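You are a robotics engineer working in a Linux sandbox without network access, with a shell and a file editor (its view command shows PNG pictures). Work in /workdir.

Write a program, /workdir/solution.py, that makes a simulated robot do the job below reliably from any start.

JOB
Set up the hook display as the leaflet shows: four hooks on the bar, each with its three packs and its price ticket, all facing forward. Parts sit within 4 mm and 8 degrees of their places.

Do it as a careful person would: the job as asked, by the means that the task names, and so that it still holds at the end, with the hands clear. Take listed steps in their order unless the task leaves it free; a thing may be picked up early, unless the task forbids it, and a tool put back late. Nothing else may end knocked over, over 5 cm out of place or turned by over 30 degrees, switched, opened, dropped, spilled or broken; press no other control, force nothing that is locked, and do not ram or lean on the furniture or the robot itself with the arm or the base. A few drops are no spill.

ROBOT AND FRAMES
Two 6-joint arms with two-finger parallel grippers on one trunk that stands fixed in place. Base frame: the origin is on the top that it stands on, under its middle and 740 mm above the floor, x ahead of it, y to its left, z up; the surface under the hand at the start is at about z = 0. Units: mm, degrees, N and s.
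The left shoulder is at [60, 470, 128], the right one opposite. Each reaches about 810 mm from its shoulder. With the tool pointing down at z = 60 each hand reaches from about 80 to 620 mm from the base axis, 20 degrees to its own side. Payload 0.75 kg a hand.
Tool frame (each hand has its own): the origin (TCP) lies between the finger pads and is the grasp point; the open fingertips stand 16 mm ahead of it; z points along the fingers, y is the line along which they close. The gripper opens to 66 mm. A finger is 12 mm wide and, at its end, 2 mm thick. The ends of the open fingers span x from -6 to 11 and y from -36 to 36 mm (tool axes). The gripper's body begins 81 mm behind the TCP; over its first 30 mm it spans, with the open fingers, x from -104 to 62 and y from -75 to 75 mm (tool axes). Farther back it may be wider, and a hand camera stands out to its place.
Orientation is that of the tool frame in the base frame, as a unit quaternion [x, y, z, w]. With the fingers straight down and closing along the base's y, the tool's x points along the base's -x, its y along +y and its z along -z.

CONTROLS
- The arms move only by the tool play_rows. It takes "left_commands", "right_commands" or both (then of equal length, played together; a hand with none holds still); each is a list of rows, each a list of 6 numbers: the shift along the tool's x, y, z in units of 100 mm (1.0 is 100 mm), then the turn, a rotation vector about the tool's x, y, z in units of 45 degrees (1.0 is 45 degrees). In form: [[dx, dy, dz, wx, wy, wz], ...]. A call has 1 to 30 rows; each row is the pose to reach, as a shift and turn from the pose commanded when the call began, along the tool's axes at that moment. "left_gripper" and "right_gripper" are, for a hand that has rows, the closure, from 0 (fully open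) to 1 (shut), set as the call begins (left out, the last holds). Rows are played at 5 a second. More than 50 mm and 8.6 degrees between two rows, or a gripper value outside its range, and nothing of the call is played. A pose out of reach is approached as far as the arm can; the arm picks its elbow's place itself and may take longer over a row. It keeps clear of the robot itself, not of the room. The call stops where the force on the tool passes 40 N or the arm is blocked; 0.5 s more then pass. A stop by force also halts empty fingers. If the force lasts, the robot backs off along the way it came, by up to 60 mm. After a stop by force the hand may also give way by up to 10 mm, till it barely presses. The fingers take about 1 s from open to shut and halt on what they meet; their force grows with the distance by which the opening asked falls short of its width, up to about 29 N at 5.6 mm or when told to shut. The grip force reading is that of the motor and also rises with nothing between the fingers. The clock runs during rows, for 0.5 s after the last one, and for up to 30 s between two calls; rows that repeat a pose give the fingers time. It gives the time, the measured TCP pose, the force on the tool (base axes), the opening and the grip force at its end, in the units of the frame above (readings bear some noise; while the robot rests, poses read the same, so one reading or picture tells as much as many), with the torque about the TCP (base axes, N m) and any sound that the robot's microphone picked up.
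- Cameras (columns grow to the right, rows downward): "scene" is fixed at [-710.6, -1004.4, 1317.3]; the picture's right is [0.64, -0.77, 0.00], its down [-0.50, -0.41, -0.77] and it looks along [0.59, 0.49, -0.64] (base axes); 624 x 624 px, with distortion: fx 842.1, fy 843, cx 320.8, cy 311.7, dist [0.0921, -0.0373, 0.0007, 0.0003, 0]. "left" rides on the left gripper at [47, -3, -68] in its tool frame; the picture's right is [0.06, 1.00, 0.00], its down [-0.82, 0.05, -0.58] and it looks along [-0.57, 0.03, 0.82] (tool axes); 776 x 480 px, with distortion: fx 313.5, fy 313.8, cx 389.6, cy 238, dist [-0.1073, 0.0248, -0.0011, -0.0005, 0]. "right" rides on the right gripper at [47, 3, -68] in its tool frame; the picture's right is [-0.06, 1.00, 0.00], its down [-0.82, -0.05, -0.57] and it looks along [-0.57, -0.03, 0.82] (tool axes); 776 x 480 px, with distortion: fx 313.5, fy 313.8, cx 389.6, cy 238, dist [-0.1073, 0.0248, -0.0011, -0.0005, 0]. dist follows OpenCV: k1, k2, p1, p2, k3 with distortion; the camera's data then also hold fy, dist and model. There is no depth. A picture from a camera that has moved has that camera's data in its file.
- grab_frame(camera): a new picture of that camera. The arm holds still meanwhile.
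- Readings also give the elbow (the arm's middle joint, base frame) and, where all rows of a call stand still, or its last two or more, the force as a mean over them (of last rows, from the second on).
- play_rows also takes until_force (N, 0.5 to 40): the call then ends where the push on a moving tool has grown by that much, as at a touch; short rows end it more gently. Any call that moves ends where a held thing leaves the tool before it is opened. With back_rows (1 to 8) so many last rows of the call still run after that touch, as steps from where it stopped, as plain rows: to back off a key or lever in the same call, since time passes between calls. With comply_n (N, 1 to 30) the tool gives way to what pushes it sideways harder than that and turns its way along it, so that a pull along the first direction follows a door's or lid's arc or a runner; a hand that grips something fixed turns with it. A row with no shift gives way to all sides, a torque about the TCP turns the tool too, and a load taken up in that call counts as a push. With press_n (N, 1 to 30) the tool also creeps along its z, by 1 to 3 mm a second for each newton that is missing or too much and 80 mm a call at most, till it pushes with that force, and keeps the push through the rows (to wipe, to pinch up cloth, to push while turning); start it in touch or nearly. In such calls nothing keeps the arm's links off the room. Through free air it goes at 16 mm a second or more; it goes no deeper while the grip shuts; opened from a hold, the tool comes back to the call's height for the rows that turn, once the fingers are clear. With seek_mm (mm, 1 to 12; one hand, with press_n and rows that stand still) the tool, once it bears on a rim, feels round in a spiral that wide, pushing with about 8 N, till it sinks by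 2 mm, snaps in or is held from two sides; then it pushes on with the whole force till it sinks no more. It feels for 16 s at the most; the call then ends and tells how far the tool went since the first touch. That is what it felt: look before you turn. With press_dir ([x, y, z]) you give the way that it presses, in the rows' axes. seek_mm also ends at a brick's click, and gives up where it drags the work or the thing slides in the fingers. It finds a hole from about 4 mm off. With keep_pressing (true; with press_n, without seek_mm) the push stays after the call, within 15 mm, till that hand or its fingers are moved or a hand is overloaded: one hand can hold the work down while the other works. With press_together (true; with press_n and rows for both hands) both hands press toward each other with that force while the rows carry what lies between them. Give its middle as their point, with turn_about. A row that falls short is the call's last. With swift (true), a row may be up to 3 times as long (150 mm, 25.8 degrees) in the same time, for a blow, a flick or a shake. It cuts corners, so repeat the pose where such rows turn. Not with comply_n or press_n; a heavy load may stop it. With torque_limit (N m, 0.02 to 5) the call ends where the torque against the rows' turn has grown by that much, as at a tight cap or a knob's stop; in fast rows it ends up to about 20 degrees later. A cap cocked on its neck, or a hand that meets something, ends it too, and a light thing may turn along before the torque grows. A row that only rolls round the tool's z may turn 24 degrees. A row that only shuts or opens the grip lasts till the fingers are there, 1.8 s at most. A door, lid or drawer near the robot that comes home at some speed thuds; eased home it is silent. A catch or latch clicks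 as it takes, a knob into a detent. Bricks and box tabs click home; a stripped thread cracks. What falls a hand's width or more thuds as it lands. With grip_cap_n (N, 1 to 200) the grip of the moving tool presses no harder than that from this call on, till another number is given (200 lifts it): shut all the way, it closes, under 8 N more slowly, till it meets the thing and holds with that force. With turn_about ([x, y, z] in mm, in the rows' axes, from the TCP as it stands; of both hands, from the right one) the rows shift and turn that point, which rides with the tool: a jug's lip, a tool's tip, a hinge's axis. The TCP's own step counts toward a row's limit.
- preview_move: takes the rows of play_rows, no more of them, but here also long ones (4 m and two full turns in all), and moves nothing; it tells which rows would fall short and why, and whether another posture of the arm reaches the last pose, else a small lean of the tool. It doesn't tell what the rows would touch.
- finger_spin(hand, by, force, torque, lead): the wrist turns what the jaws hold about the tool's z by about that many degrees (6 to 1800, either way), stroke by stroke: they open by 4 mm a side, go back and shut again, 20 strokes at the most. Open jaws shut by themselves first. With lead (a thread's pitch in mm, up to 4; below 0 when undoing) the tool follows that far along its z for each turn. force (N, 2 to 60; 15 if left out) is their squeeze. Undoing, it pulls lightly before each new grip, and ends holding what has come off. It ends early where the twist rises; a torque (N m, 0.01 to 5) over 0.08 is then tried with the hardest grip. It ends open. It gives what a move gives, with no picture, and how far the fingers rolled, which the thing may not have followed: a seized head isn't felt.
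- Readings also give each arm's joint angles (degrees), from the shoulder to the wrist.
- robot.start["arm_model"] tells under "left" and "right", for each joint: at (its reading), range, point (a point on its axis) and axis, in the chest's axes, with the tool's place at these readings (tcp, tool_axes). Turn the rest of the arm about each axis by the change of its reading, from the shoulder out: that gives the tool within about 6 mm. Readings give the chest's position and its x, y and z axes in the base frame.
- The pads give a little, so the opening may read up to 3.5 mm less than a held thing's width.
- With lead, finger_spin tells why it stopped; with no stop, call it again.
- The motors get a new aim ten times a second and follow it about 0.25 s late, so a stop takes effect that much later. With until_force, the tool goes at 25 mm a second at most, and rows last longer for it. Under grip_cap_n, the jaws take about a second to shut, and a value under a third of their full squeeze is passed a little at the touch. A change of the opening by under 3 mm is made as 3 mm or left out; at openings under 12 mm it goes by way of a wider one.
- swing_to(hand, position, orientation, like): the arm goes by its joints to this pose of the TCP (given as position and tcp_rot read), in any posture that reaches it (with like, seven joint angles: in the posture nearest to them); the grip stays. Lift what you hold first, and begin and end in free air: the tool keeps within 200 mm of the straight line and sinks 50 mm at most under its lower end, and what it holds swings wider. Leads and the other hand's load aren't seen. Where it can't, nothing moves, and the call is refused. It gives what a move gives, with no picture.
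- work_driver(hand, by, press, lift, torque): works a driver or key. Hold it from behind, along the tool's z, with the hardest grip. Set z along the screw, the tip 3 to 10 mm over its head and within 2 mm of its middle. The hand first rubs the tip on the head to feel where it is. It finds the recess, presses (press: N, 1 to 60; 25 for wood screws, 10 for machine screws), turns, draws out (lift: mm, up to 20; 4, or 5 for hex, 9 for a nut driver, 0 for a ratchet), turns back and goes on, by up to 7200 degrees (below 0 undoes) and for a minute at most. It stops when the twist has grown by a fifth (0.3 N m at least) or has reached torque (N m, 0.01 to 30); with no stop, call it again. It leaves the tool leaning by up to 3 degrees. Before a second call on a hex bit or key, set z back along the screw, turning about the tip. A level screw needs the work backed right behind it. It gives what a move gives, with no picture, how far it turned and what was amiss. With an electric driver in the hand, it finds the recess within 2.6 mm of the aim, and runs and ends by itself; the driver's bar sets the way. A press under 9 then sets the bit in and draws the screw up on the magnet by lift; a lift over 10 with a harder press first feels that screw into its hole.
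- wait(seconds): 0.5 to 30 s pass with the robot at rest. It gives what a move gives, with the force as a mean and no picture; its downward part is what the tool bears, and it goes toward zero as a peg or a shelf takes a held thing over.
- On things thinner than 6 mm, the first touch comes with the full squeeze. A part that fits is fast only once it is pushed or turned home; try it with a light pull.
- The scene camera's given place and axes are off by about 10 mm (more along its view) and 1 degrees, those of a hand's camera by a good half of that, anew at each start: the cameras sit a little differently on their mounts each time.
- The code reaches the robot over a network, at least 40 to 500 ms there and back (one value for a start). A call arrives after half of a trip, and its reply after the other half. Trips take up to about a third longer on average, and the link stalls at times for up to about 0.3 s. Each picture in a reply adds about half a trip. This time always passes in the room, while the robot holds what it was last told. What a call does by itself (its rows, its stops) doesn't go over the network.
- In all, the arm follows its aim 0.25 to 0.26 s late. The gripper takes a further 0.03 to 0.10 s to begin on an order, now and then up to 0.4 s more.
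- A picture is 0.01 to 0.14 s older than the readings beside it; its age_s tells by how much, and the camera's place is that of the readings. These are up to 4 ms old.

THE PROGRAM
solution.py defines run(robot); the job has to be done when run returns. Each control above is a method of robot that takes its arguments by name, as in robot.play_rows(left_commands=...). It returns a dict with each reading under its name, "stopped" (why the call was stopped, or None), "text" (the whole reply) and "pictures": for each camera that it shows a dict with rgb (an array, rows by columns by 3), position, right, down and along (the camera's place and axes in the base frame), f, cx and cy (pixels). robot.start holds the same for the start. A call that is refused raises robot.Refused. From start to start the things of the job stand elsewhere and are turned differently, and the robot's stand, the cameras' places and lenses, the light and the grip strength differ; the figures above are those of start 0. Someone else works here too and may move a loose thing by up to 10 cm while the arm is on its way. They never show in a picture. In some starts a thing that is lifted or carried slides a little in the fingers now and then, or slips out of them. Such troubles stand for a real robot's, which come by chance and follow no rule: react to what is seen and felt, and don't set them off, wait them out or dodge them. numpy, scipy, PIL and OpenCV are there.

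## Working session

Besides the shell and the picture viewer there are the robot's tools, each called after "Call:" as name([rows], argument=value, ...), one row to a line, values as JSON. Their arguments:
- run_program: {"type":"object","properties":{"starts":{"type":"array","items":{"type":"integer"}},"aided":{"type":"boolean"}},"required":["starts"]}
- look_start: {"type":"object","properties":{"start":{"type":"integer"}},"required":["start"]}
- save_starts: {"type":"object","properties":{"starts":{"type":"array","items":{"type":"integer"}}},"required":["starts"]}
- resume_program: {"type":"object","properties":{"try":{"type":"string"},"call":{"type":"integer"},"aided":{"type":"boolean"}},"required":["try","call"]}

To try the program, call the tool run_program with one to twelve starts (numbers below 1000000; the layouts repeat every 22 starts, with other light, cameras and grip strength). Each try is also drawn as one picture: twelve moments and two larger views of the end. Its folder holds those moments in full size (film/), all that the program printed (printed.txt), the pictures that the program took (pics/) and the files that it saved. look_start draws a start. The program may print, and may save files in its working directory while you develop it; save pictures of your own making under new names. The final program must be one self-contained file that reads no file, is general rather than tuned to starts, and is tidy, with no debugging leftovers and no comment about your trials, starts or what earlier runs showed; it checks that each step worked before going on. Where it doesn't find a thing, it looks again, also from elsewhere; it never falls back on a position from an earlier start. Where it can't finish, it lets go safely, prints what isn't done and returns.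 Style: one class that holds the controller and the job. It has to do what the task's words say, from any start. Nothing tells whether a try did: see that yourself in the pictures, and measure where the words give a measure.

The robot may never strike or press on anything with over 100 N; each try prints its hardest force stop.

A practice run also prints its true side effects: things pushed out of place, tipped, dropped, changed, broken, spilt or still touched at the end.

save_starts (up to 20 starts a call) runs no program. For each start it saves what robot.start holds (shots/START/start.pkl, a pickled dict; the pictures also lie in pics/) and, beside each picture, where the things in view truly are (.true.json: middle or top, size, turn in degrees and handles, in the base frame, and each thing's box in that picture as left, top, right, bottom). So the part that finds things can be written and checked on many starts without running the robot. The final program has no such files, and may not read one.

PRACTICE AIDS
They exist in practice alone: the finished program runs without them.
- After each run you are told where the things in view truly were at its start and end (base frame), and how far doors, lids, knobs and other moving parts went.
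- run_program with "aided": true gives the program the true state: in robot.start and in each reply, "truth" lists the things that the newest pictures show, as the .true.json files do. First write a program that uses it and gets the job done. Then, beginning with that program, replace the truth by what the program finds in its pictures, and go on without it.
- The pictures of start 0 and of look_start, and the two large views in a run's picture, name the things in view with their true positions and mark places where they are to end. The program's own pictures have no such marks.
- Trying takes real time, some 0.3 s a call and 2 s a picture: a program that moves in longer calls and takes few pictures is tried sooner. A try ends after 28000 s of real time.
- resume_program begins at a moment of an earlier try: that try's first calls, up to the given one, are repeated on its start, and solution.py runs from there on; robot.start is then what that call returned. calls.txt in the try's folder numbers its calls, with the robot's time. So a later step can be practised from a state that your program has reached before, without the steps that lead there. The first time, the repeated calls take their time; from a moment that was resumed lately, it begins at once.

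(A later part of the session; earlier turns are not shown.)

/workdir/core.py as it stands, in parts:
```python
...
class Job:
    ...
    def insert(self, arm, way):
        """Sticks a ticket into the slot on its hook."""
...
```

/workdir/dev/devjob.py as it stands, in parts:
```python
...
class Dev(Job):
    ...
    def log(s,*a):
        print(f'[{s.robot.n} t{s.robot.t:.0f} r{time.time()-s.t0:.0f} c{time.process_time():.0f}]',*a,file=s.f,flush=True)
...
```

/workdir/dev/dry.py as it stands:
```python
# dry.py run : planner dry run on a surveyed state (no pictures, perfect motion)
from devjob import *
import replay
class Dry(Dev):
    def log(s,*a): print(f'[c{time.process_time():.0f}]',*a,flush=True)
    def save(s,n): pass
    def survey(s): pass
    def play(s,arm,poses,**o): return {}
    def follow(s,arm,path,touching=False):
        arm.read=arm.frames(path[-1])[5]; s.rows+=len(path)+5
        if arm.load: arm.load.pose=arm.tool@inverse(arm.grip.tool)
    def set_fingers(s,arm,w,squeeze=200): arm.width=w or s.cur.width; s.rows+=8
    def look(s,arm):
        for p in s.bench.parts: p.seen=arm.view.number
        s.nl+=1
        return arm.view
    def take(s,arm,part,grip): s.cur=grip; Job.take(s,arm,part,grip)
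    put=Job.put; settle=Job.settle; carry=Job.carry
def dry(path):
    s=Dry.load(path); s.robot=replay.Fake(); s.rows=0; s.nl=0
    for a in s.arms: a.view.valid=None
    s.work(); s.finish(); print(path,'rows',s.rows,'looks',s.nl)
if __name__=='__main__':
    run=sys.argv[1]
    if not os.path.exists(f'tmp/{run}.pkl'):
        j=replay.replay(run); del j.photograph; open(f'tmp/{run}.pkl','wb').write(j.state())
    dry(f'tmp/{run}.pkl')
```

```bash
cd /workdir && pkill -f dry.py; cut -c1-190 tmp/par_011_start0.txt | head -50; echo; cut -c1-190 tmp/par_011_start4.txt | head -50
```

```text
[c2] MOVE left blue pack [351.4   7.5  61.2] -> [189.9  86.7  91.7] cost 1.1 approach [ 0.  0. -1.] closing [0. 1. 0.] plan 1.1s
[c3] MOVE right yellow pack [ 390.9 -111.9   56.5] -> [ 164.9 -213.3   81.7] cost 3.1 approach [ 0.5  0.  -0.9] closing [-0. -1. -0.] plan 0.8s
[c4] MOVE right yellow pack [284.9 -81.7  54.8] -> [  89.9 -113.3   81.7] cost 1.3 approach [ 0.  0. -1.] closing [0. 1. 0.] plan 0.8s
[c5] MOVE left hook [310.7 105.7  22.1] -> [377.7 264.5  30.8] cost 2.9 approach [ 0.2  0.  -1. ] closing [-0. -1. -0.] plan 1.0s
[c6] MOVE left hook [277.9 317.8  22.7] -> hook 1 cost 1.8 approach [ 0.2  0.  -1. ] closing [0. 1. 0.] plan 0.4s
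[c7] MOVE left hook [364.9 311.7  18. ] -> hook 2 cost 3.2 approach [ 0.  -0.5 -0.9] closing [1. 0. 0.] plan 0.6s
[c8] MOVE left hook [ 85.6 179.6  23.3] -> [135.7 194.6  30.8] cost 4.0 approach [ 0.2  0.  -1. ] closing [0. 1. 0.] plan 0.6s
[c8] MOVE right hook [ 89.9 211.7  18. ] -> hook 3 cost 4.5 approach [ 0.   0.5 -0.9] closing [1. 0. 0.] plan 0.1s
[c9] MOVE left hook [614.8 242.7  21.8] -> [113.2 179.7  30.8] cost 5.9 approach [ 0.5  0.  -0.9] closing [0. 1. 0.] plan 0.4s
[c9] MOVE right hook [ 89.9 136.7  18. ] -> hook 4 cost 3.2 approach [ 0.3  0.  -0.9] closing [0. 1. 0.] plan 0.2s
[c10] MOVE right red pack [ 257.4 -267.3   65.4] -> red pack 1 cost 0.3 approach [ 0.3  0.  -1. ] closing [0. 1. 0.] plan 0.4s
[c11] MOVE right yellow pack [ 164.9 -213.3   57. ] -> yellow pack 1 cost 0.6 approach [ 0.3  0.  -1. ] closing [-0. -1. -0.] plan 0.6s
[c12] MOVE left blue pack [189.9  86.7  62. ] -> blue pack 1 cost 0.9 approach [ 0.3  0.  -1. ] closing [0. 1. 0.] plan 0.5s
[c13] MOVE left green pack [170.7 -28.3  49.8] -> green pack 1 cost 0.8 approach [ 0.3  0.  -1. ] closing [-0. -1. -0.] plan 0.5s
[c13] MOVE left blue pack [267.8 439.8  61.6] -> blue pack 2 cost 0.5 approach [ 0.3  0.  -1. ] closing [-0. -1. -0.] plan 0.4s
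[c14] MOVE left red pack [162.2 329.3  65.2] -> red pack 2 cost 1.1 approach [ 0.7  0.  -0.7] closing [0. 1. 0.] plan 0.3s
[c15] MOVE right yellow pack [  89.9 -113.3   57. ] -> yellow pack 2 cost 1.2 approach [ 0.3  0.  -1. ] closing [0. 1. 0.] plan 0.3s
[c15] MOVE right green pack [ 211.6 -119.    50.1] -> [164.9 -88.3  71.7] cost 1.5 approach [ 0.  0. -1.] closing [0. 1. 0.] plan 0.5s
[c16] MOVE left green pack [164.9 -88.3  52. ] -> green pack 2 cost 1.4 approach [ 0.3  0.  -1. ] closing [-0. -1. -0.] plan 0.3s
[c17] MOVE left blue pack [369.4 441.6  59.3] -> blue pack 3 cost 1.3 approach [ 0.1  0.  -1. ] closing [-0. -1. -0.] plan 0.4s
[c17] MOVE right yellow pack [ 330.7 -507.7   55.5] -> yellow pack 3 cost 1.3 approach [ 0.3  0.  -1. ] closing [-0. -1. -0.] plan 0.2s
[c18] MOVE left red pack [434.8 414.2  65.2] -> [239.9  61.7 101.7] cost 1.9 approach [ 0.3  0.  -1. ] closing [-0. -1. -0.] plan 0.6s
[c19] MOVE left red pack [239.9  61.7  67. ] -> red pack 3 cost 1.1 approach [ 0.7  0.  -0.7] closing [0. 1. 0.] plan 0.3s
[c19] MOVE right green pack [  80.6 -318.4   50.1] -> [139.9 -88.3  71.7] cost 2.4 approach [ 0.  0. -1.] closing [0. 1. 0.] plan 0.3s
[c21] MOVE left green pack [139.9 -88.3  52. ] -> green pack 3 cost 1.5 approach [ 0.3  0.  -1. ] closing [0. 1. 0.] plan 0.3s
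[c21] NO MOVE for ['green ticket'] missing ['blue ticket']
[c22] NO MOVE for ['green ticket'] missing ['blue ticket']
[c22] NO MOVE for ['green ticket'] missing ['blue ticket']
[c22] NO MOVE for ['green ticket'] missing ['blue ticket']
[c22] NO MOVE for ['green ticket'] missing ['blue ticket']
[c22] NO MOVE for ['green ticket'] missing ['blue ticket']
[c22] MOVE right blue ticket [ 421.7 -325.5   26.9] -> blue ticket cost 3.6 approach [ 0.   0.6 -0.8] closing [1. 0. 0.] plan 0.1s
[c23] MOVE right red ticket [ 477.5 -422.6   26.8] -> red ticket cost 0.8 approach [ 0.   0.6 -0.8] closing [1. 0. 0.] plan 0.2s
[c23] MOVE right yellow ticket [ 477.5 -326.4   26.9] -> yellow ticket cost 0.5 approach [ 0.   0.3 -0.9] closing [1. 0. 0.] plan 0.2s
Not done: green ticket.
tmp/011_start0.pkl rows 4412 looks 163

[c2] MOVE right red pack [ 312.3 -195.    66. ] -> [ 180.2 -271.2  101.7] cost 3.5 approach [-0.5  0.  -0.9] closing [0. 1. 0.] plan 0.9s
[c3] MOVE right blue pack [ 315.6 -110.9   59.5] -> [ 180.2 -171.2   91.7] cost 0.9 approach [ 0.3  0.  -1. ] closing [-0. -1. -0.] plan 1.1s
[c4] MOVE right yellow pack [213.6  35.7  54. ] -> [155.2  28.8  81.7] cost 1.5 approach [ 0.  0. -1.] closing [0. 1. 0.] plan 0.9s
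[c6] MOVE right green pack [214.7 -70.5  49.8] -> [105.2 103.8  71.7] cost 2.4 approach [-0.3  0.  -1. ] closing [0. 1. 0.] plan 1.8s
[c13] MOVE left hook [443.9 343.1  15.1] -> [340.2 369.6  30.8] cost 3.6 approach [-0.1  0.  -1. ] closing [-0. -1. -0.] plan 6.3s
[c21] MOVE left green pack [263.6 301.8  51.2] -> [280.2 278.8  71.7] cost 1.5 approach [ 0.  0. -1.] closing [0. 1. 0.] plan 8.1s
[c29] MOVE left green pack [280.2 278.8  52. ] -> [280.2 278.8  71.7] cost 1.5 approach [ 0.  0. -1.] closing [0. 1. 0.] plan 7.5s
[c39] MOVE left green pack [280.2 278.8  52. ] -> [305.2 278.8  71.7] cost 1.5 approach [ 0.  0. -1.] closing [0. 1. 0.] plan 9.3s
[c48] MOVE left green pack [305.2 278.8  52. ] -> [305.2 278.8  71.7] cost 1.4 approach [ 0.  0. -1.] closing [0. 1. 0.] plan 9.2s
[c58] MOVE left green pack [305.2 278.8  52. ] -> [305.2 278.8  71.7] cost 1.5 approach [ 0.  0. -1.] closing [0. 1. 0.] plan 9.5s
[c68] MOVE left green pack [305.2 278.8  52. ] -> [305.2 278.8  71.7] cost 1.5 approach [ 0.  0. -1.] closing [0. 1. 0.] plan 9.7s
[c77] MOVE left green pack [305.2 278.8  52. ] -> [305.2 278.8  71.7] cost 1.5 approach [ 0.  0. -1.] closing [0. 1. 0.] plan 8.9s
[c87] MOVE left green pack [305.2 278.8  52. ] -> [305.2 278.8  71.7] cost 1.5 approach [ 0.  0. -1.] closing [0. 1. 0.] plan 9.5s
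[c96] MOVE left green pack [305.2 278.8  52. ] -> [305.2 253.8  71.7] cost 1.6 approach [ 0.  0. -1.] closing [0. 1. 0.] plan 9.1s
[c105] MOVE left green pack [305.2 253.8  52. ] -> [305.2 228.8  71.7] cost 1.5 approach [ 0.  0. -1.] closing [0. 1. 0.] plan 9.4s
[c115] MOVE left green pack [305.2 228.8  52. ] -> [305.2 228.8  71.7] cost 1.5 approach [ 0.  0. -1.] closing [0. 1. 0.] plan 9.0s
[c124] MOVE left green pack [305.2 228.8  52. ] -> [305.2 228.8  71.7] cost 1.5 approach [ 0.  0. -1.] closing [0. 1. 0.] plan 9.1s
[c134] MOVE left green pack [305.2 228.8  52. ] -> [305.2 228.8  71.7] cost 1.5 approach [ 0.  0. -1.] closing [0. 1. 0.] plan 9.1s
[c143] MOVE left green pack [305.2 228.8  52. ] -> [305.2 228.8  71.7] cost 1.5 approach [ 0.  0. -1.] closing [0. 1. 0.] plan 9.3s
[c153] MOVE left green pack [305.2 228.8  52. ] -> [305.2 228.8  71.7] cost 1.5 approach [ 0.  0. -1.] closing [0. 1. 0.] plan 9.2s
[c162] MOVE left green pack [305.2 228.8  52. ] -> [305.2 228.8  71.7] cost 1.5 approach [ 0.  0. -1.] closing [0. 1. 0.] plan 9.1s
[c171] MOVE left green pack [305.2 228.8  52. ] -> [305.2 228.8  71.7] cost 1.5 approach [ 0.  0. -1.] closing [0. 1. 0.] plan 9.0s
[c180] MOVE left green pack [305.2 228.8  52. ] -> [305.2 228.8  71.7] cost 1.5 approach [ 0.  0. -1.] closing [0. 1. 0.] plan 9.1s
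[c190] MOVE left green pack [305.2 228.8  52. ] -> [305.2 228.8  71.7] cost 1.5 approach [ 0.  0. -1.] closing [0. 1. 0.] plan 9.2s
[c199] MOVE left green pack [305.2 228.8  52. ] -> [305.2 228.8  71.7] cost 1.5 approach [ 0.  0. -1.] closing [0. 1. 0.] plan 8.7s
[c208] MOVE left green pack [305.2 228.8  52. ] -> [305.2 228.8  71.7] cost 1.5 approach [ 0.  0. -1.] closing [0. 1. 0.] plan 9.1s
[c217] MOVE left green pack [305.2 228.8  52. ] -> [305.2 228.8  71.7] cost 1.5 approach [ 0.  0. -1.] closing [0. 1. 0.] plan 8.6s
[c226] MOVE left green pack [305.2 228.8  52. ] -> [305.2 228.8  71.7] cost 1.5 approach [ 0.  0. -1.] closing [0. 1. 0.] plan 9.0s
[c235] MOVE left green pack [305.2 228.8  52. ] -> [305.2 228.8  71.7] cost 1.5 approach [ 0.  0. -1.] closing [0. 1. 0.] plan 8.7s
[c244] MOVE left green pack [305.2 228.8  52. ] -> [305.2 228.8  71.7] cost 1.5 approach [ 0.  0. -1.] closing [0. 1. 0.] plan 8.7s
[c253] MOVE left green pack [305.2 228.8  52. ] -> [305.2 228.8  71.7] cost 1.5 approach [ 0.  0. -1.] closing [0. 1. 0.] plan 8.9s
[c262] MOVE left green pack [305.2 228.8  52. ] -> [305.2 228.8  71.7] cost 1.5 approach [ 0.  0. -1.] closing [0. 1. 0.] plan 8.3s
[c271] MOVE left green pack [305.2 228.8  52. ] -> [305.2 228.8  71.7] cost 1.5 approach [ 0.  0. -1.] closing [0. 1. 0.] plan 8.8s
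[c280] MOVE left green pack [305.2 228.8  52. ] -> [305.2 228.8  71.7] cost 1.5 approach [ 0.  0. -1.] closing [0. 1. 0.] plan 9.2s
[c289] MOVE left green pack [305.2 228.8  52. ] -> [280.2 228.8  71.7] cost 1.6 approach [ 0.  0. -1.] closing [0. 1. 0.] plan 8.9s
[c298] MOVE left green pack [280.2 228.8  52. ] -> [280.2 228.8  71.7] cost 1.5 approach [ 0.  0. -1.] closing [0. 1. 0.] plan 8.8s
[c308] MOVE left green pack [280.2 228.8  52. ] -> [280.2 228.8  71.7] cost 1.5 approach [ 0.  0. -1.] closing [0. 1. 0.] plan 9.0s
[c317] MOVE left green pack [280.2 228.8  52. ] -> [280.2 228.8  71.7] cost 1.5 approach [ 0.  0. -1.] closing [0. 1. 0.] plan 9.1s
[c326] MOVE left green pack [280.2 228.8  52. ] -> [280.2 228.8  71.7] cost 1.5 approach [ 0.  0. -1.] closing [0. 1. 0.] plan 9.3s
[c335] MOVE left green pack [280.2 228.8  52. ] -> [280.2 228.8  71.7] cost 1.5 approach [ 0.  0. -1.] closing [0. 1. 0.] plan 8.4s
[c343] MOVE left green pack [280.2 228.8  52. ] -> [280.2 228.8  71.7] cost 1.5 approach [ 0.  0. -1.] closing [0. 1. 0.] plan 7.3s
[c350] MOVE left green pack [280.2 228.8  52. ] -> [280.2 228.8  71.7] cost 1.5 approach [ 0.  0. -1.] closing [0. 1. 0.] plan 7.3s
[c357] MOVE left green pack [280.2 228.8  52. ] -> [280.2 228.8  71.7] cost 1.5 approach [ 0.  0. -1.] closing [0. 1. 0.] plan 7.2s
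[c365] MOVE left green pack [280.2 228.8  52. ] -> [280.2 228.8  71.7] cost 1.5 approach [ 0.  0. -1.] closing [0. 1. 0.] plan 7.1s
[c372] MOVE left green pack [280.2 228.8  52. ] -> [280.2 228.8  71.7] cost 1.5 approach [ 0.  0. -1.] closing [0. 1. 0.] plan 7.2s
[c379] MOVE left green pack [280.2 228.8  52. ] -> [305.2 228.8  71.7] cost 1.6 approach [ 0.  0. -1.] closing [0. 1. 0.] plan 7.2s
[c387] MOVE left green pack [305.2 228.8  52. ] -> [305.2 228.8  71.7] cost 1.5 approach [ 0.  0. -1.] closing [0. 1. 0.] plan 6.9s
[c394] MOVE left green pack [305.2 228.8  52. ] -> [305.2 228.8  71.7] cost 1.5 approach [ 0.  0. -1.] closing [0. 1. 0.] plan 7.0s
[c402] MOVE left green pack [305.2 228.8  52. ] -> [305.2 253.8  71.7] cost 1.6 approach [ 0.  0. -1.] closing [0. 1. 0.] plan 7.9s
[c411] MOVE left green pack [305.2 253.8  52. ] -> [305.2 253.8  71.7] cost 1.5 approach [ 0.  0. -1.] closing [0. 1. 0.] plan 9.1s
```

```bash
cd /workdir && cat > solution.py <<'E'
import sys; sys.path.insert(0,'/workdir/dev')
from devjob import *
class T(Dev):
    left=12
    def advance(s):
        s.left-=1
        return s.left>=0 and Dev.advance(s)
def run(robot):
    j=T(robot)
    try: j.run()
    except Exception:
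        j.log(traceback.format_exc()); print(traceback.format_exc()[-600:])
    print('calls',j.robot.n,'t',j.robot.t)
E
```

```text
(no output)
```

Call:
run_program(starts=[0,2], aided=true)

```text
start 0: the program ran to its end; ended at 589 s after 250 calls; force stops 0; side effects: hd hook is still touched; picture: runs/012_start0/film.png
truly, at the start (base frame, mm): display hook middle [604.0, 237.0, 23.0], turned -105.0 degrees; green price ticket middle [412.0, -428.0, 27.0], turned -90.0 degrees; scourer pack middle [70.0, -324.0, 52.0], turned -51.0 degrees; scourer pack middle [161.0, -34.0, 52.0], turned -92.0 degrees; scourer pack middle [202.0, -127.0, 52.0], turned 69.0 degrees; display hook middle [269.0, 310.0, 23.0], turned 23.0 degrees; blue price ticket middle [412.0, -332.0, 27.0], turned -90.0 degrees; rim block pack middle [361.0, 434.0, 62.0], turned 140.0 degrees; rim block pack middle [339.0, 0.0, 62.0], turned 133.0 degrees; rim block pack middle [259.0, 432.0, 62.0], turned 94.0 degrees; display hook middle [77.0, 172.0, 23.0], turned -74.0 degrees; red price ticket middle [468.0, -428.0, 27.0], turned -90.0 degrees; lint sheet pack middle [248.0, -274.0, 67.0], turned -112.0 degrees; lint sheet pack middle [153.0, 322.0, 67.0], turned -76.0 degrees; lint sheet pack middle [425.0, 407.0, 67.0], turned 55.0 degrees; display hook middle [302.0, 99.0, 23.0], turned 38.0 degrees
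truly, at the end (base frame, mm): display hook middle [604.0, 237.0, 23.0], turned -105.0 degrees; green price ticket middle [412.0, -428.0, 27.0], turned -90.0 degrees; scourer pack middle [70.0, -324.0, 52.0], turned -51.0 degrees; scourer pack middle [161.0, -34.0, 52.0], turned -92.0 degrees; scourer pack middle [202.0, -127.0, 52.0], turned 69.0 degrees; display hook middle [327.0, 279.0, 16.0], turned -103.0 degrees; blue price ticket middle [412.0, -332.0, 27.0], turned -90.0 degrees; rim block pack middle [361.0, 434.0, 62.0], turned 140.0 degrees; rim block pack middle [155.0, 79.0, 62.0], turned 119.0 degrees; rim block pack middle [259.0, 432.0, 62.0], turned 94.0 degrees; display hook middle [385.0, 31.0, 197.0], turned -90.0 degrees; red price ticket middle [468.0, -428.0, 27.0], turned -90.0 degrees; lint sheet pack middle [248.0, -274.0, 67.0], turned -112.0 degrees; lint sheet pack middle [153.0, 322.0, 67.0], turned -76.0 degrees; lint sheet pack middle [425.0, 407.0, 67.0], turned 55.0 degrees; display hook middle [210.0, -480.0, 304.0], turned -92.0 degrees
Setback: the hook cannot be put down as it is held.
Setback: the hook cannot be put down as it is held.
Setback: the hook cannot be put down as it is held.
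Setback: the hook cannot be put down as it is held.
Not done: hook 1, hook 3, hook 4, green pack 1, blue pack 1, red pack 1, yellow pack 1, green pack 2, blue pack 2, red pack 2, yellow pack 2, green pack 3, blue pack 3, red pack 3, yellow pack 3, green ticket, blue ticket, red ticket, yellow ticket.
calls 250 t 589.2

start 2: the program ran to its end; ended at 498 s after 237 calls; force stops 0; side effects: none; picture: runs/012_start2/film.png
truly, at the start (base frame, mm): display hook middle [235.0, 391.0, 23.0], turned 110.0 degrees; green price ticket middle [412.0, -428.0, 27.0], turned -90.0 degrees; scourer pack middle [228.0, -83.0, 52.0], turned -132.0 degrees; scourer pack middle [173.0, 72.0, 52.0], turned 144.0 degrees; scourer pack middle [156.0, -113.0, 52.0], turned -72.0 degrees; blue price ticket middle [412.0, -332.0, 27.0], turned -90.0 degrees; rim block pack middle [339.0, 345.0, 62.0], turned -117.0 degrees; rim block pack middle [268.0, 23.0, 62.0], turned 168.0 degrees; rim block pack middle [403.0, 296.0, 62.0], turned -116.0 degrees; display hook middle [389.0, -23.0, 23.0], turned -132.0 degrees; red price ticket middle [468.0, -428.0, 27.0], turned -90.0 degrees; lint sheet pack middle [336.0, -483.0, 67.0], turned 67.0 degrees; lint sheet pack middle [201.0, 153.0, 67.0], turned 164.0 degrees; lint sheet pack middle [590.0, 267.0, 67.0], turned -105.0 degrees; display hook middle [509.0, 26.0, 23.0], turned 18.0 degrees; yellow price ticket middle [468.0, -332.0, 27.0], turned -90.0 degrees
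truly, at the end (base frame, mm): display hook middle [235.0, 391.0, 23.0], turned 110.0 degrees; green price ticket middle [412.0, -428.0, 27.0], turned -90.0 degrees; scourer pack middle [230.0, -19.0, 52.0], turned -156.0 degrees; scourer pack middle [173.0, 72.0, 52.0], turned 144.0 degrees; scourer pack middle [156.0, -113.0, 52.0], turned -72.0 degrees; blue price ticket middle [412.0, -332.0, 27.0], turned -90.0 degrees; rim block pack middle [339.0, 345.0, 62.0], turned -117.0 degrees; rim block pack middle [79.0, 154.0, 62.0], turned -66.0 degrees; rim block pack middle [403.0, 296.0, 62.0], turned -116.0 degrees; display hook middle [389.0, -23.0, 23.0], turned -132.0 degrees; red price ticket middle [468.0, -428.0, 27.0], turned -90.0 degrees; lint sheet pack middle [336.0, -483.0, 67.0], turned 67.0 degrees; lint sheet pack middle [201.0, 153.0, 67.0], turned 164.0 degrees; lint sheet pack middle [590.0, 267.0, 67.0], turned -105.0 degrees; yellow price ticket middle [468.0, -332.0, 27.0], turned -90.0 degrees; drain stick pack middle [232.0, 259.0, 57.0], turned -93.0 degrees
Not done: hook 1, hook 2, hook 3, hook 4, green pack 1, blue pack 1, red pack 1, yellow pack 1, green pack 2, blue pack 2, red pack 2, yellow pack 2, green pack 3, blue pack 3, red pack 3, yellow pack 3, green ticket, blue ticket, red ticket, yellow ticket.
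calls 237 t 497.7
```

```bash
cd /workdir && grep -v '^     [+-]' runs/012_start0/log.txt | cut -c1-220 | tail -120
```

```text
[80 t258 r281 c63] look right 0.1s loc=0  unseen=10
[82 t263 r287 c63] look right 0.4s loc=1 [ 0.8  0.1 -0.5  0.1  0.2 -0.1] unseen=9
[84 t267 r290 c64] look right 0.3s loc=1 [ 0.9  0.1 -0.2  0.2  0.2  0. ] unseen=28
[84 t267 r292 c65] MOVE right blue pack [352.3   5.4  60.5] -> [165.2  86.7  91.7] cost 1.5 approach [-0.3  0.  -1. ] closing [-0. -1. -0.] plan 1.1s
[86 t273 r298 c66] look right 0.4s loc=1 [-1.1 -0.  -0.1  0.1 -0.1 -0. ] unseen=28
[88 t276 r301 c66] look right 0.4s loc=1 [ 1.4 -0.7 -0.6  0.  -0.2  0.3] unseen=28
[89 t279 r303 c66]   settle(1.6) [ 0.4  0.4 -0.2 -0.1  0.2  0.2] -> [ 0.4  0.4 -0.2 -0.1  0.2  0.2] in 0
[92 t283 r308 c67] look right 0.3s loc=1 [-0.3 -0.2  0.3  0.1 -0.1 -0.1] unseen=28 inhand=[ 0.1  0.3 -0.1  0.2  0.2  1.1] w=44.8
[92 t283 r309 c67]   took blue pack w 44.8
[94 t288 r316 c67] look right 0.2s loc=0  unseen=28 inhand=[-0.2 -0.3  0.4  0.1  0.2 -1. ] w=44.8
[95 t290 r318 c67]   settle(2.5) [-0.9  0.   0.5  0.3 -0.1 -0.1] -> [-0.9  0.   0.5  0.3 -0.1 -0.1] in 0
[95 t290 r318 c67]   carry to [165.2  86.7  97.7] miss [-0.9  0.   0.5] F=[0.7 0.7 0.7]
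[96 t292 r320 c67]   carry to [165.2  86.7  90.2] miss [-0.5  1.3 -0.3] F=[0.6 5.7 4.6]
[99 t295 r324 c67] look right 0.3s loc=1 [ 2.2  0.8 -0.4 -0.2  0.1  0.1] unseen=28
[99 t295 r324 c67]   PUT blue pack [167.6  85.7  61. ] err [ 2.4 -0.9 -1.  -0.5 -0.5  0. ] seen True | true rim block pack [155.0, 79.0, 62.0] yaw 119.0 tilt 0
[99 t295 r325 c68] MOVE right yellow pack [ 390.8 -112.3   57. ] -> [ 165.2 -238.3   81.7] cost 1.9 approach [ 0.5  0.  -0.9] closing [-0. -1. -0.] plan 0.6s
[102 t305 r333 c68] look right 0.3s loc=1 [-0.2 -1.  -0.4  0.2  0.2 -0.1] unseen=28
[104 t307 r336 c69] look right 0.3s loc=1 [-0.3  0.3 -0.1  0.1 -0.1 -0.1] unseen=28
[106 t311 r339 c69]   settle(1.6) [-0.2  1.  -1.6 -0.1  0.2  0.2] -> [ 0.3  0.4 -0.9 -0.4  0.   0.4] in 1
[109 t316 r344 c69] look right 0.3s loc=1 [-0.1  0.6 -0.1 -0.1 -0.1 -0. ] unseen=28 inhand=[ 0.1 -0.2  0.8  0.1 -0.   0.1] w=46.7
[109 t316 r344 c69]   took yellow pack w 46.7
[111 t321 r353 c70] look right 0.2s loc=0  unseen=28 inhand=[ 0.  -0.  -0.  -0.1  0.1 -0.1] w=46.7
[112 t324 r355 c70]   settle(2.5) [ 0.3 -0.2  0.2  0.1 -0.2  0.2] -> [ 0.3 -0.2  0.2  0.1 -0.2  0.2] in 0
[112 t324 r355 c70]   carry to [ 165.2 -238.3   87.7] miss [ 0.3 -0.2  0.2] F=[0.6 1.1 2.4]
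[113 t326 r357 c70]   carry to [ 165.2 -238.3   80.2] miss [ 0.1  0.3 -0.4] F=[0.  0.1 2.3]
[116 t329 r361 c70] look right 0.1s loc=0  unseen=28
[116 t329 r361 c70]   PUT yellow pack [ 164.7 -239.4   56.8] err [-0.5 -1.1 -0.2 -0.3 -0.5  0.3] seen True | true lint sheet pack [248.0, -274.0, 67.0] yaw -112.0 tilt 0
[116 t329 r362 c71] MOVE right yellow pack [282.5 -80.6  54.7] -> [ 115.2 -138.3   81.7] cost 1.3 approach [ 0.  0. -1.] closing [0. 1. 0.] plan 0.8s
[118 t335 r367 c71] look right 0.3s loc=1 [-1.6 -0.3  1.1  0.   0.1 -0.1] unseen=28
[120 t339 r372 c72] look right 0.3s loc=1 [-0.9  0.3 -0.7 -0.1 -0.2 -0.1] unseen=28
[121 t342 r374 c72]   settle(1.6) [ 1.  -0.3 -0.4 -0.2 -0.2  0.3] -> [ 1.  -0.3 -0.4 -0.2 -0.2  0.3] in 0
[124 t346 r380 c72] look right 0.3s loc=1 [ 0.   0.6  0.9 -0.1  0.2 -0.1] unseen=28 inhand=[-0.3 -0.1  0.3  0.5  0.2  0.5] w=46.7
[124 t346 r380 c72]   took yellow pack w 46.7
[126 t351 r388 c72] look right 0.3s loc=1 [ 0.8 -0.5  0.1  0.3 -0.1 -0.1] unseen=28 inhand=[ 0.   0.   0.  -0.1 -0.   0.1] w=46.7
[127 t354 r391 c72]   settle(2.5) [ 0.6 -1.9 -0.4 -0.1  0.1  0.2] -> [ 0.6 -1.9 -0.4 -0.1  0.1  0.2] in 0
[127 t354 r391 c72]   carry to [ 115.2 -138.3   87.7] miss [ 0.6 -1.9 -0.4] F=[0.6 0.5 1.9]
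[128 t355 r393 c72]   carry to [ 115.2 -138.3   80.2] miss [ 0.2 -0.7 -0.7] F=[-0.9 -0.4  6. ]
[131 t359 r398 c73] look right 0.3s loc=1 [-1.7 -0.3 -0.3  0.1 -0.1  0.1] unseen=28
[131 t359 r398 c73]   PUT yellow pack [ 113.6 -137.5   56.2] err [-1.6  0.9 -0.8  0.1 -0.4  0.5] seen True | true scourer pack [202.0, -127.0, 52.0] yaw 69.0 tilt 0
[131 t359 r400 c74] MOVE right hook [313.1 107.7  21.6] -> [ 244.4 -396.4   30.8] cost 9.1 approach [ 0.  -0.5 -0.9] closing [1. 0. 0.] plan 1.1s
[133 t365 r405 c74] look right 0.3s loc=1 [ 1.5  0.2 -0.1 -0.1  0.   0.2] unseen=28
[136 t370 r410 c75] look right 0.2s loc=1 [-0.  -0.4  0.8 -0.2  0.1  0.2] unseen=28
[138 t374 r413 c75]   settle(1.6) [ 0.8  1.8  0.5 -0.  -0.  -0. ] -> [ 0.4 -0.4  0.3 -0.4  0.1 -0.2] in 1
[141 t377 r418 c75] look right 0.2s loc=1 [ 1.2 -0.4 -0.2  0.1  0.  -0.2] unseen=28 inhand=[ 0.   0.2 -1.1 -0.4  0.9 -0.8] w=15.9
[141 t377 r418 c75]   took hook w 15.9
[144 t386 r434 c76] look right 0.4s loc=1 [-1.2 -0.3 -0.7 -0.   0.1  0.1] unseen=28 inhand=[-0.4  0.1  0.7 -0.1  0.8 -0.1] w=15.9
[145 t389 r437 c76]   settle(2.5) [-0.3  0.4 -0.7  0.1 -0.2  0.2] -> [-0.3  0.4 -0.7  0.1 -0.2  0.2] in 0
[145 t389 r437 c76]   carry to [ 244.4 -396.4   36.8] miss [-0.3  0.4 -0.7] F=[0.4 0.2 0.7]
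[146 t391 r439 c76]   carry to [ 244.4 -396.4   29.3] miss [-1.1 -0.5 -0.5] F=[-1.6 -0.6  9.3]
[149 t395 r445 c76] look right 0.4s loc=1 [ 1.1 -0.2 -1.5  0.1 -0.1  0.1] unseen=28
[149 t395 r445 c76]   PUT hook [ 293.1 -414.3   14.2] err [ 2.8 -1.  -3.8  1.4  1.4 -1.8] seen True | true display hook [283.0, -422.0, 16.0] yaw 68.0 tilt 9
[149 t395 r445 c77] MOVE right hook [ 293.1 -414.3   14.2] -> hook 4 cost 1.9 approach [ 0.1  0.  -1. ] closing [0. 1. 0.] plan 0.5s
[152 t402 r451 c77] look right 0.4s loc=1 [-0.1 -0.6  1.6 -0.1  0.1  0. ] unseen=28
[155 t408 r457 c77] look right 0.2s loc=0  unseen=28
[156 t411 r459 c78]   settle(1.6) [-0.1 -0.5  0.4 -0.2  0.  -0.4] -> [-0.1 -0.5  0.4 -0.2  0.  -0.4] in 0
[159 t414 r465 c78] look right 0.2s loc=0  unseen=28 inhand=[ 0.4 -0.7 -1.6 -2.7 -0.   0.8] w=30.0
[159 t414 r465 c78]   took hook w 30.0
[162 t423 r481 c78] look right 0.3s loc=1 [-0.1  0.2 -0.2  0.  -0.1 -0.1] unseen=28 inhand=[ 0.1  0.  -0.4 -0.   0.1 -0.2] w=30.0
[162 t423 r481 c78] SETBACK the hook cannot be put down as it is held
[162 t423 r481 c79] MOVE right hook [ 369.9 -141.9  222.4] -> [ 339.1 -363.    30.8] cost 2.2 approach [ 0.1 -0.  -1. ] closing [-0.  1. -0.] plan 0.7s
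[164 t429 r492 c79] look right 0.3s loc=1 [ 0.2 -0.4 -0.5  0.1  0.   0. ] unseen=28 inhand=[-0.1  0.   0.1  0.1  0.1  0. ] w=30.0
[166 t433 r497 c79]   settle(2.5) [ 2.5  0.1  1.4 -0.1 -0.4  0.1] -> [ 0.3 -0.5  1.1 -0.2  0.3  0.1] in 1
[166 t433 r497 c79]   carry to [ 339.1 -363.    36.8] miss [ 0.3 -0.5  1.1] F=[0.9 0.7 0.1]
[167 t434 r499 c79]   carry to [ 339.1 -363.    29.3] miss [ 1.1 -0.7  0.7] F=[-1.   0.9  3.3]
[170 t438 r504 c80] look right 0.3s loc=1 [-0.1 -0.6  0.4  0.   0.1  0.1] unseen=28
[170 t438 r504 c80]   PUT hook [ 288.1 -362.5   15.3] err [-2.2  0.9 -2.7  3.4 -1.1  0.9] seen True | true display hook [277.0, -368.0, 16.0] yaw -89.0 tilt 9
[170 t438 r504 c80] MOVE left hook [ 89.2 180.1  21.2] -> hook 1 cost 2.4 approach [ 0.2  0.  -1. ] closing [0. 1. 0.] plan 0.5s
[173 t446 r512 c81] look left 0.2s loc=1 [-0.2  0.2  0.5 -0.1 -0.1  0. ] unseen=28
[176 t451 r517 c81] look left 0.3s loc=1 [ 0.8  0.4  1.3 -0.   0.2 -0. ] unseen=28
[177 t454 r519 c81]   settle(1.6) [-1.2 -0.9  0.  -0.1  0.1 -0.3] -> [-1.2 -0.9  0.  -0.1  0.1 -0.3] in 0
[180 t457 r525 c82] look left 0.3s loc=1 [ 0.   0.5  0.4  0.   0.  -0.1] unseen=28 inhand=[ 0.   0.3 -1.2  0.5 -0.4  0. ] w=29.7
[180 t457 r525 c82]   took hook w 29.7
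[182 t462 r533 c82] look left 0.3s loc=1 [-1.  -0.2 -0.   0.  -0.1 -0. ] unseen=28 inhand=[ 0.3 -0.  -0.4  0.1 -0.1  0.1] w=29.7
[182 t462 r533 c82] SETBACK the hook cannot be put down as it is held
[182 t462 r534 c83] MOVE left hook [370.  126.6 223.8] -> [233.8 164.5  30.8] cost 2.4 approach [ 0.2  0.  -1. ] closing [-0.  1.  0.] plan 0.9s
[184 t467 r542 c83] look left 0.3s loc=1 [-2.3  0.6  0.4 -0.2 -0.4  0.1] unseen=28 inhand=[-0.1 -0.   0.3 -0.1 -0.1  0.1] w=29.7
[185 t469 r546 c83]   settle(2.5) [ 0.2 -0.7 -0.  -0.1  0.  -0.2] -> [ 0.2 -0.7 -0.  -0.1  0.  -0.2] in 0
[185 t469 r546 c83]   carry to [233.8 164.5  36.8] miss [ 0.2 -0.7 -0. ] F=[ 0.2 -0.3  1.1]
[186 t471 r547 c83]   carry to [233.8 164.5  29.3] miss [-0.7  0.3 -1.4] F=[-1.   0.5  6. ]
[189 t474 r552 c84] look left 0.3s loc=1 [-1.1 -0.3  0.3  0.2 -0.1 -0.1] unseen=28
[189 t474 r552 c84]   PUT hook [190.1 187.1  15.1] err [-0.1  0.5 -2.9  1.5 -3.5  0.4] seen True | true display hook [181.0, 180.0, 16.0] yaw -117.0 tilt 9
[189 t474 r553 c85] MOVE left hook [190.1 187.1  15.1] -> hook 2 cost 2.9 approach [ 0.  -0.5 -0.9] closing [1. 0. 0.] plan 1.1s
[192 t482 r560 c85] look left 0.4s loc=1 [ 1.5 -1.3 -1.   0.2 -0.2 -0.3] unseen=28
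[195 t486 r565 c86] look left 0.4s loc=1 [ 0.  -0.1  0.4 -0.1 -0.   0. ] unseen=28
[198 t492 r569 c86]   settle(1.6) [ 1.2 -0.6  0.9 -0.3 -0.1 -0.3] -> [ 0.5  1.1  0.6  0.1  0.3 -0.2] in 2
[201 t495 r574 c86] look left 0.3s loc=1 [ 0.4  0.6  0.8  0.4 -0.2 -0.1] unseen=28 inhand=[-0.4  0.4 -0.2  0.7 -0.1 -0.7] w=15.9
[201 t495 r574 c86]   took hook w 15.9
[203 t500 r582 c87] look left 0.4s loc=1 [ 0.1 -0.6 -0.3 -0.  -0.1 -0. ] unseen=28 inhand=[-0.2  0.   0.6 -0.1  0.6 -0.1] w=15.9
[209 t508 r591 c87]   settle(1.0) [-0.2 -0.4  1.3 -0.4 -0.1 -0.1] -> [-0.3  0.2  1.6 -0.2 -0.1 -0.2] in 5
[209 t508 r591 c87]   carry to [444.7  36.7 227. ] miss [-0.3  0.2  1.6] F=[ 0.1 -0.3 -0.6]
[210 t508 r593 c87] look left 0.6s loc=1 [-0.1  0.5  1.1  0.   0.2  0. ] unseen=28 inhand=[-0.   0.   0.   0.2 -0.1  0.1] w=15.9
[210 t508 r593 c87]   settle(1.0) [-0.1 -0.2  0.5 -0.  -0.4 -0. ] -> [-0.1 -0.2  0.5 -0.  -0.4 -0. ] in 0
[211 t511 r596 c87]   carry to [445.2  36.7 213. ] miss [-0.2 -1.   0.7] F=[ 6.6 -5.5  2.7]
[212 t513 r598 c87]   carry to [445.2  36.7 203.5] miss [-0.2 -0.3 -1.6] F=[ 4.7 -3.5  2.5]
[213 t513 r600 c88] look left 0.5s loc=1 [-0.   0.1 -0.4 -0.  -0.2  0. ] unseen=28 inhand=[-0.1 -0.1  0.1  0.2  0.   0. ] w=15.9
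[216 t517 r605 c88] look left 0.4s loc=1 [ 0.2 -0.   0.4 -0.   0.1 -0. ] unseen=28
[216 t517 r605 c88]   PUT hook [395.5  36.  196.1] err [ 0.2 -0.7 -1.9 -0.5 -1.1  0.5] seen True | true display hook [385.0, 31.0, 197.0] yaw -90.0 tilt 1
[216 t517 r606 c89] MOVE left hook [281.9 317.2  23.5] -> hook 1 cost 3.1 approach [ 0.3  0.  -1. ] closing [0. 1. 0.] plan 0.7s
[220 t528 r615 c89] look left 0.2s loc=1 [-0.  -0.2  0.2  0.   0.1  0. ] unseen=28
[223 t533 r620 c90] look left 0.3s loc=0  unseen=28
[224 t536 r622 c90]   settle(1.6) [-1.2  0.3  0.6  0.2  0.2 -0.2] -> [-1.2  0.3  0.6  0.2  0.2 -0.2] in 0
[227 t540 r629 c90] look left 0.2s loc=0  unseen=28 inhand=[-0.1 -0.1  0.6 -0.6  0.4  0.6] w=29.7
[227 t540 r629 c90]   took hook w 29.7
[229 t545 r642 c91] look left 0.3s loc=1 [-0.  -0.2  0.1  0.1  0.  -0. ] unseen=28 inhand=[ 0.1  0.  -0.3  0.   0.3 -0. ] w=29.7
[229 t545 r642 c91] SETBACK the hook cannot be put down as it is held
[229 t545 r643 c91] MOVE left hook [369.6 126.2 221.8] -> [387.8 275.5  30.8] cost 2.1 approach [ 0.3 -0.  -1. ] closing [-0.  1. -0.] plan 0.7s
[231 t550 r653 c92] look left 0.3s loc=1 [ 1.7  1.2 -1.1 -0.1  0.  -0.1] unseen=28 inhand=[-0.2  0.1  0.4  0.1  0.1  0. ] w=29.7
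[232 t553 r656 c92]   settle(2.5) [ 0.1 -1.  -0.3  0.   0.  -0.1] -> [ 0.1 -1.  -0.3  0.   0.  -0.1] in 0
[232 t553 r656 c92]   carry to [387.8 275.5  36.8] miss [ 0.1 -1.  -0.3] F=[0.5 0.4 0.8]
[233 t555 r658 c92]   carry to [387.8 275.5  29.3] miss [-0.7 -0.3 -0.6] F=[-0.6  0.9  3.5]
[236 t558 r663 c92] look left 0.3s loc=1 [-2.  -0.4 -0.2 -0.  -0.4  0. ] unseen=28
[236 t558 r663 c92]   PUT hook [339.  288.1  15.1] err [-1.3  1.4 -2.9 -0.3 -0.6 -1.9] seen True | true display hook [327.0, 279.0, 16.0] yaw -103.0 tilt 9
[236 t558 r664 c93] MOVE right hook [ 288.1 -362.5   15.3] -> hook 4 cost 3.5 approach [ 0.2  0.  -1. ] closing [0. 1. 0.] plan 0.6s
[240 t567 r671 c93] look right 0.3s loc=1 [ 0.3 -0.2  0.4 -0.1  0.1 -0. ] unseen=28
[243 t572 r676 c94] look right 0.3s loc=1 [-0.2 -1.1 -0.   0.1  0.1  0.1] unseen=28
[244 t576 r679 c94]   settle(1.6) [-0.1  0.6  1.2 -0.1 -0.3 -0.2] -> [-0.1  0.6  1.2 -0.1 -0.3 -0.2] in 0
[247 t579 r686 c94] look right 0.3s loc=1 [ 0.2  0.1 -0.6  0.1 -0.  -0. ] unseen=28 inhand=[-0.3  0.1 -1.9  0.4 -0.3  0.2] w=29.7
[247 t579 r686 c94]   took hook w 29.7
[249 t584 r694 c94] look right 0.3s loc=1 [-0.3  0.2  0.2  0.  -0.1 -0.1] unseen=28 inhand=[ 0.1  0.  -0.2  0.1  0.   0.1] w=29.7
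[249 t584 r694 c94] SETBACK the hook cannot be put down as it is held
```

```bash
cd /workdir && python dev/mont.py tmp/m.jpg 2 runs/012_start0/ov/{0182,0189,0210,0216}.jpg && cat dev/mont.py
```

```text
import sys,cv2,numpy as np
out,cols=sys.argv[1],int(sys.argv[2])
ims=[]
for p in sys.argv[3:]:
    im=cv2.imread(p).copy(); cv2.putText(im,p.split('/')[-1][:-4],(5,20),0,.6,(0,255,255),2); ims.append(im)
h=max(i.shape[0] for i in ims); w=max(i.shape[1] for i in ims)
ims=[cv2.copyMakeBorder(i,0,h-i.shape[0],0,w-i.shape[1],cv2.BORDER_CONSTANT) for i in ims]
while len(ims)%cols: ims.append(ims[0]*0)
cv2.imwrite(out,np.vstack([np.hstack(ims[i:i+cols]) for i in range(0,len(ims),cols)]))
```

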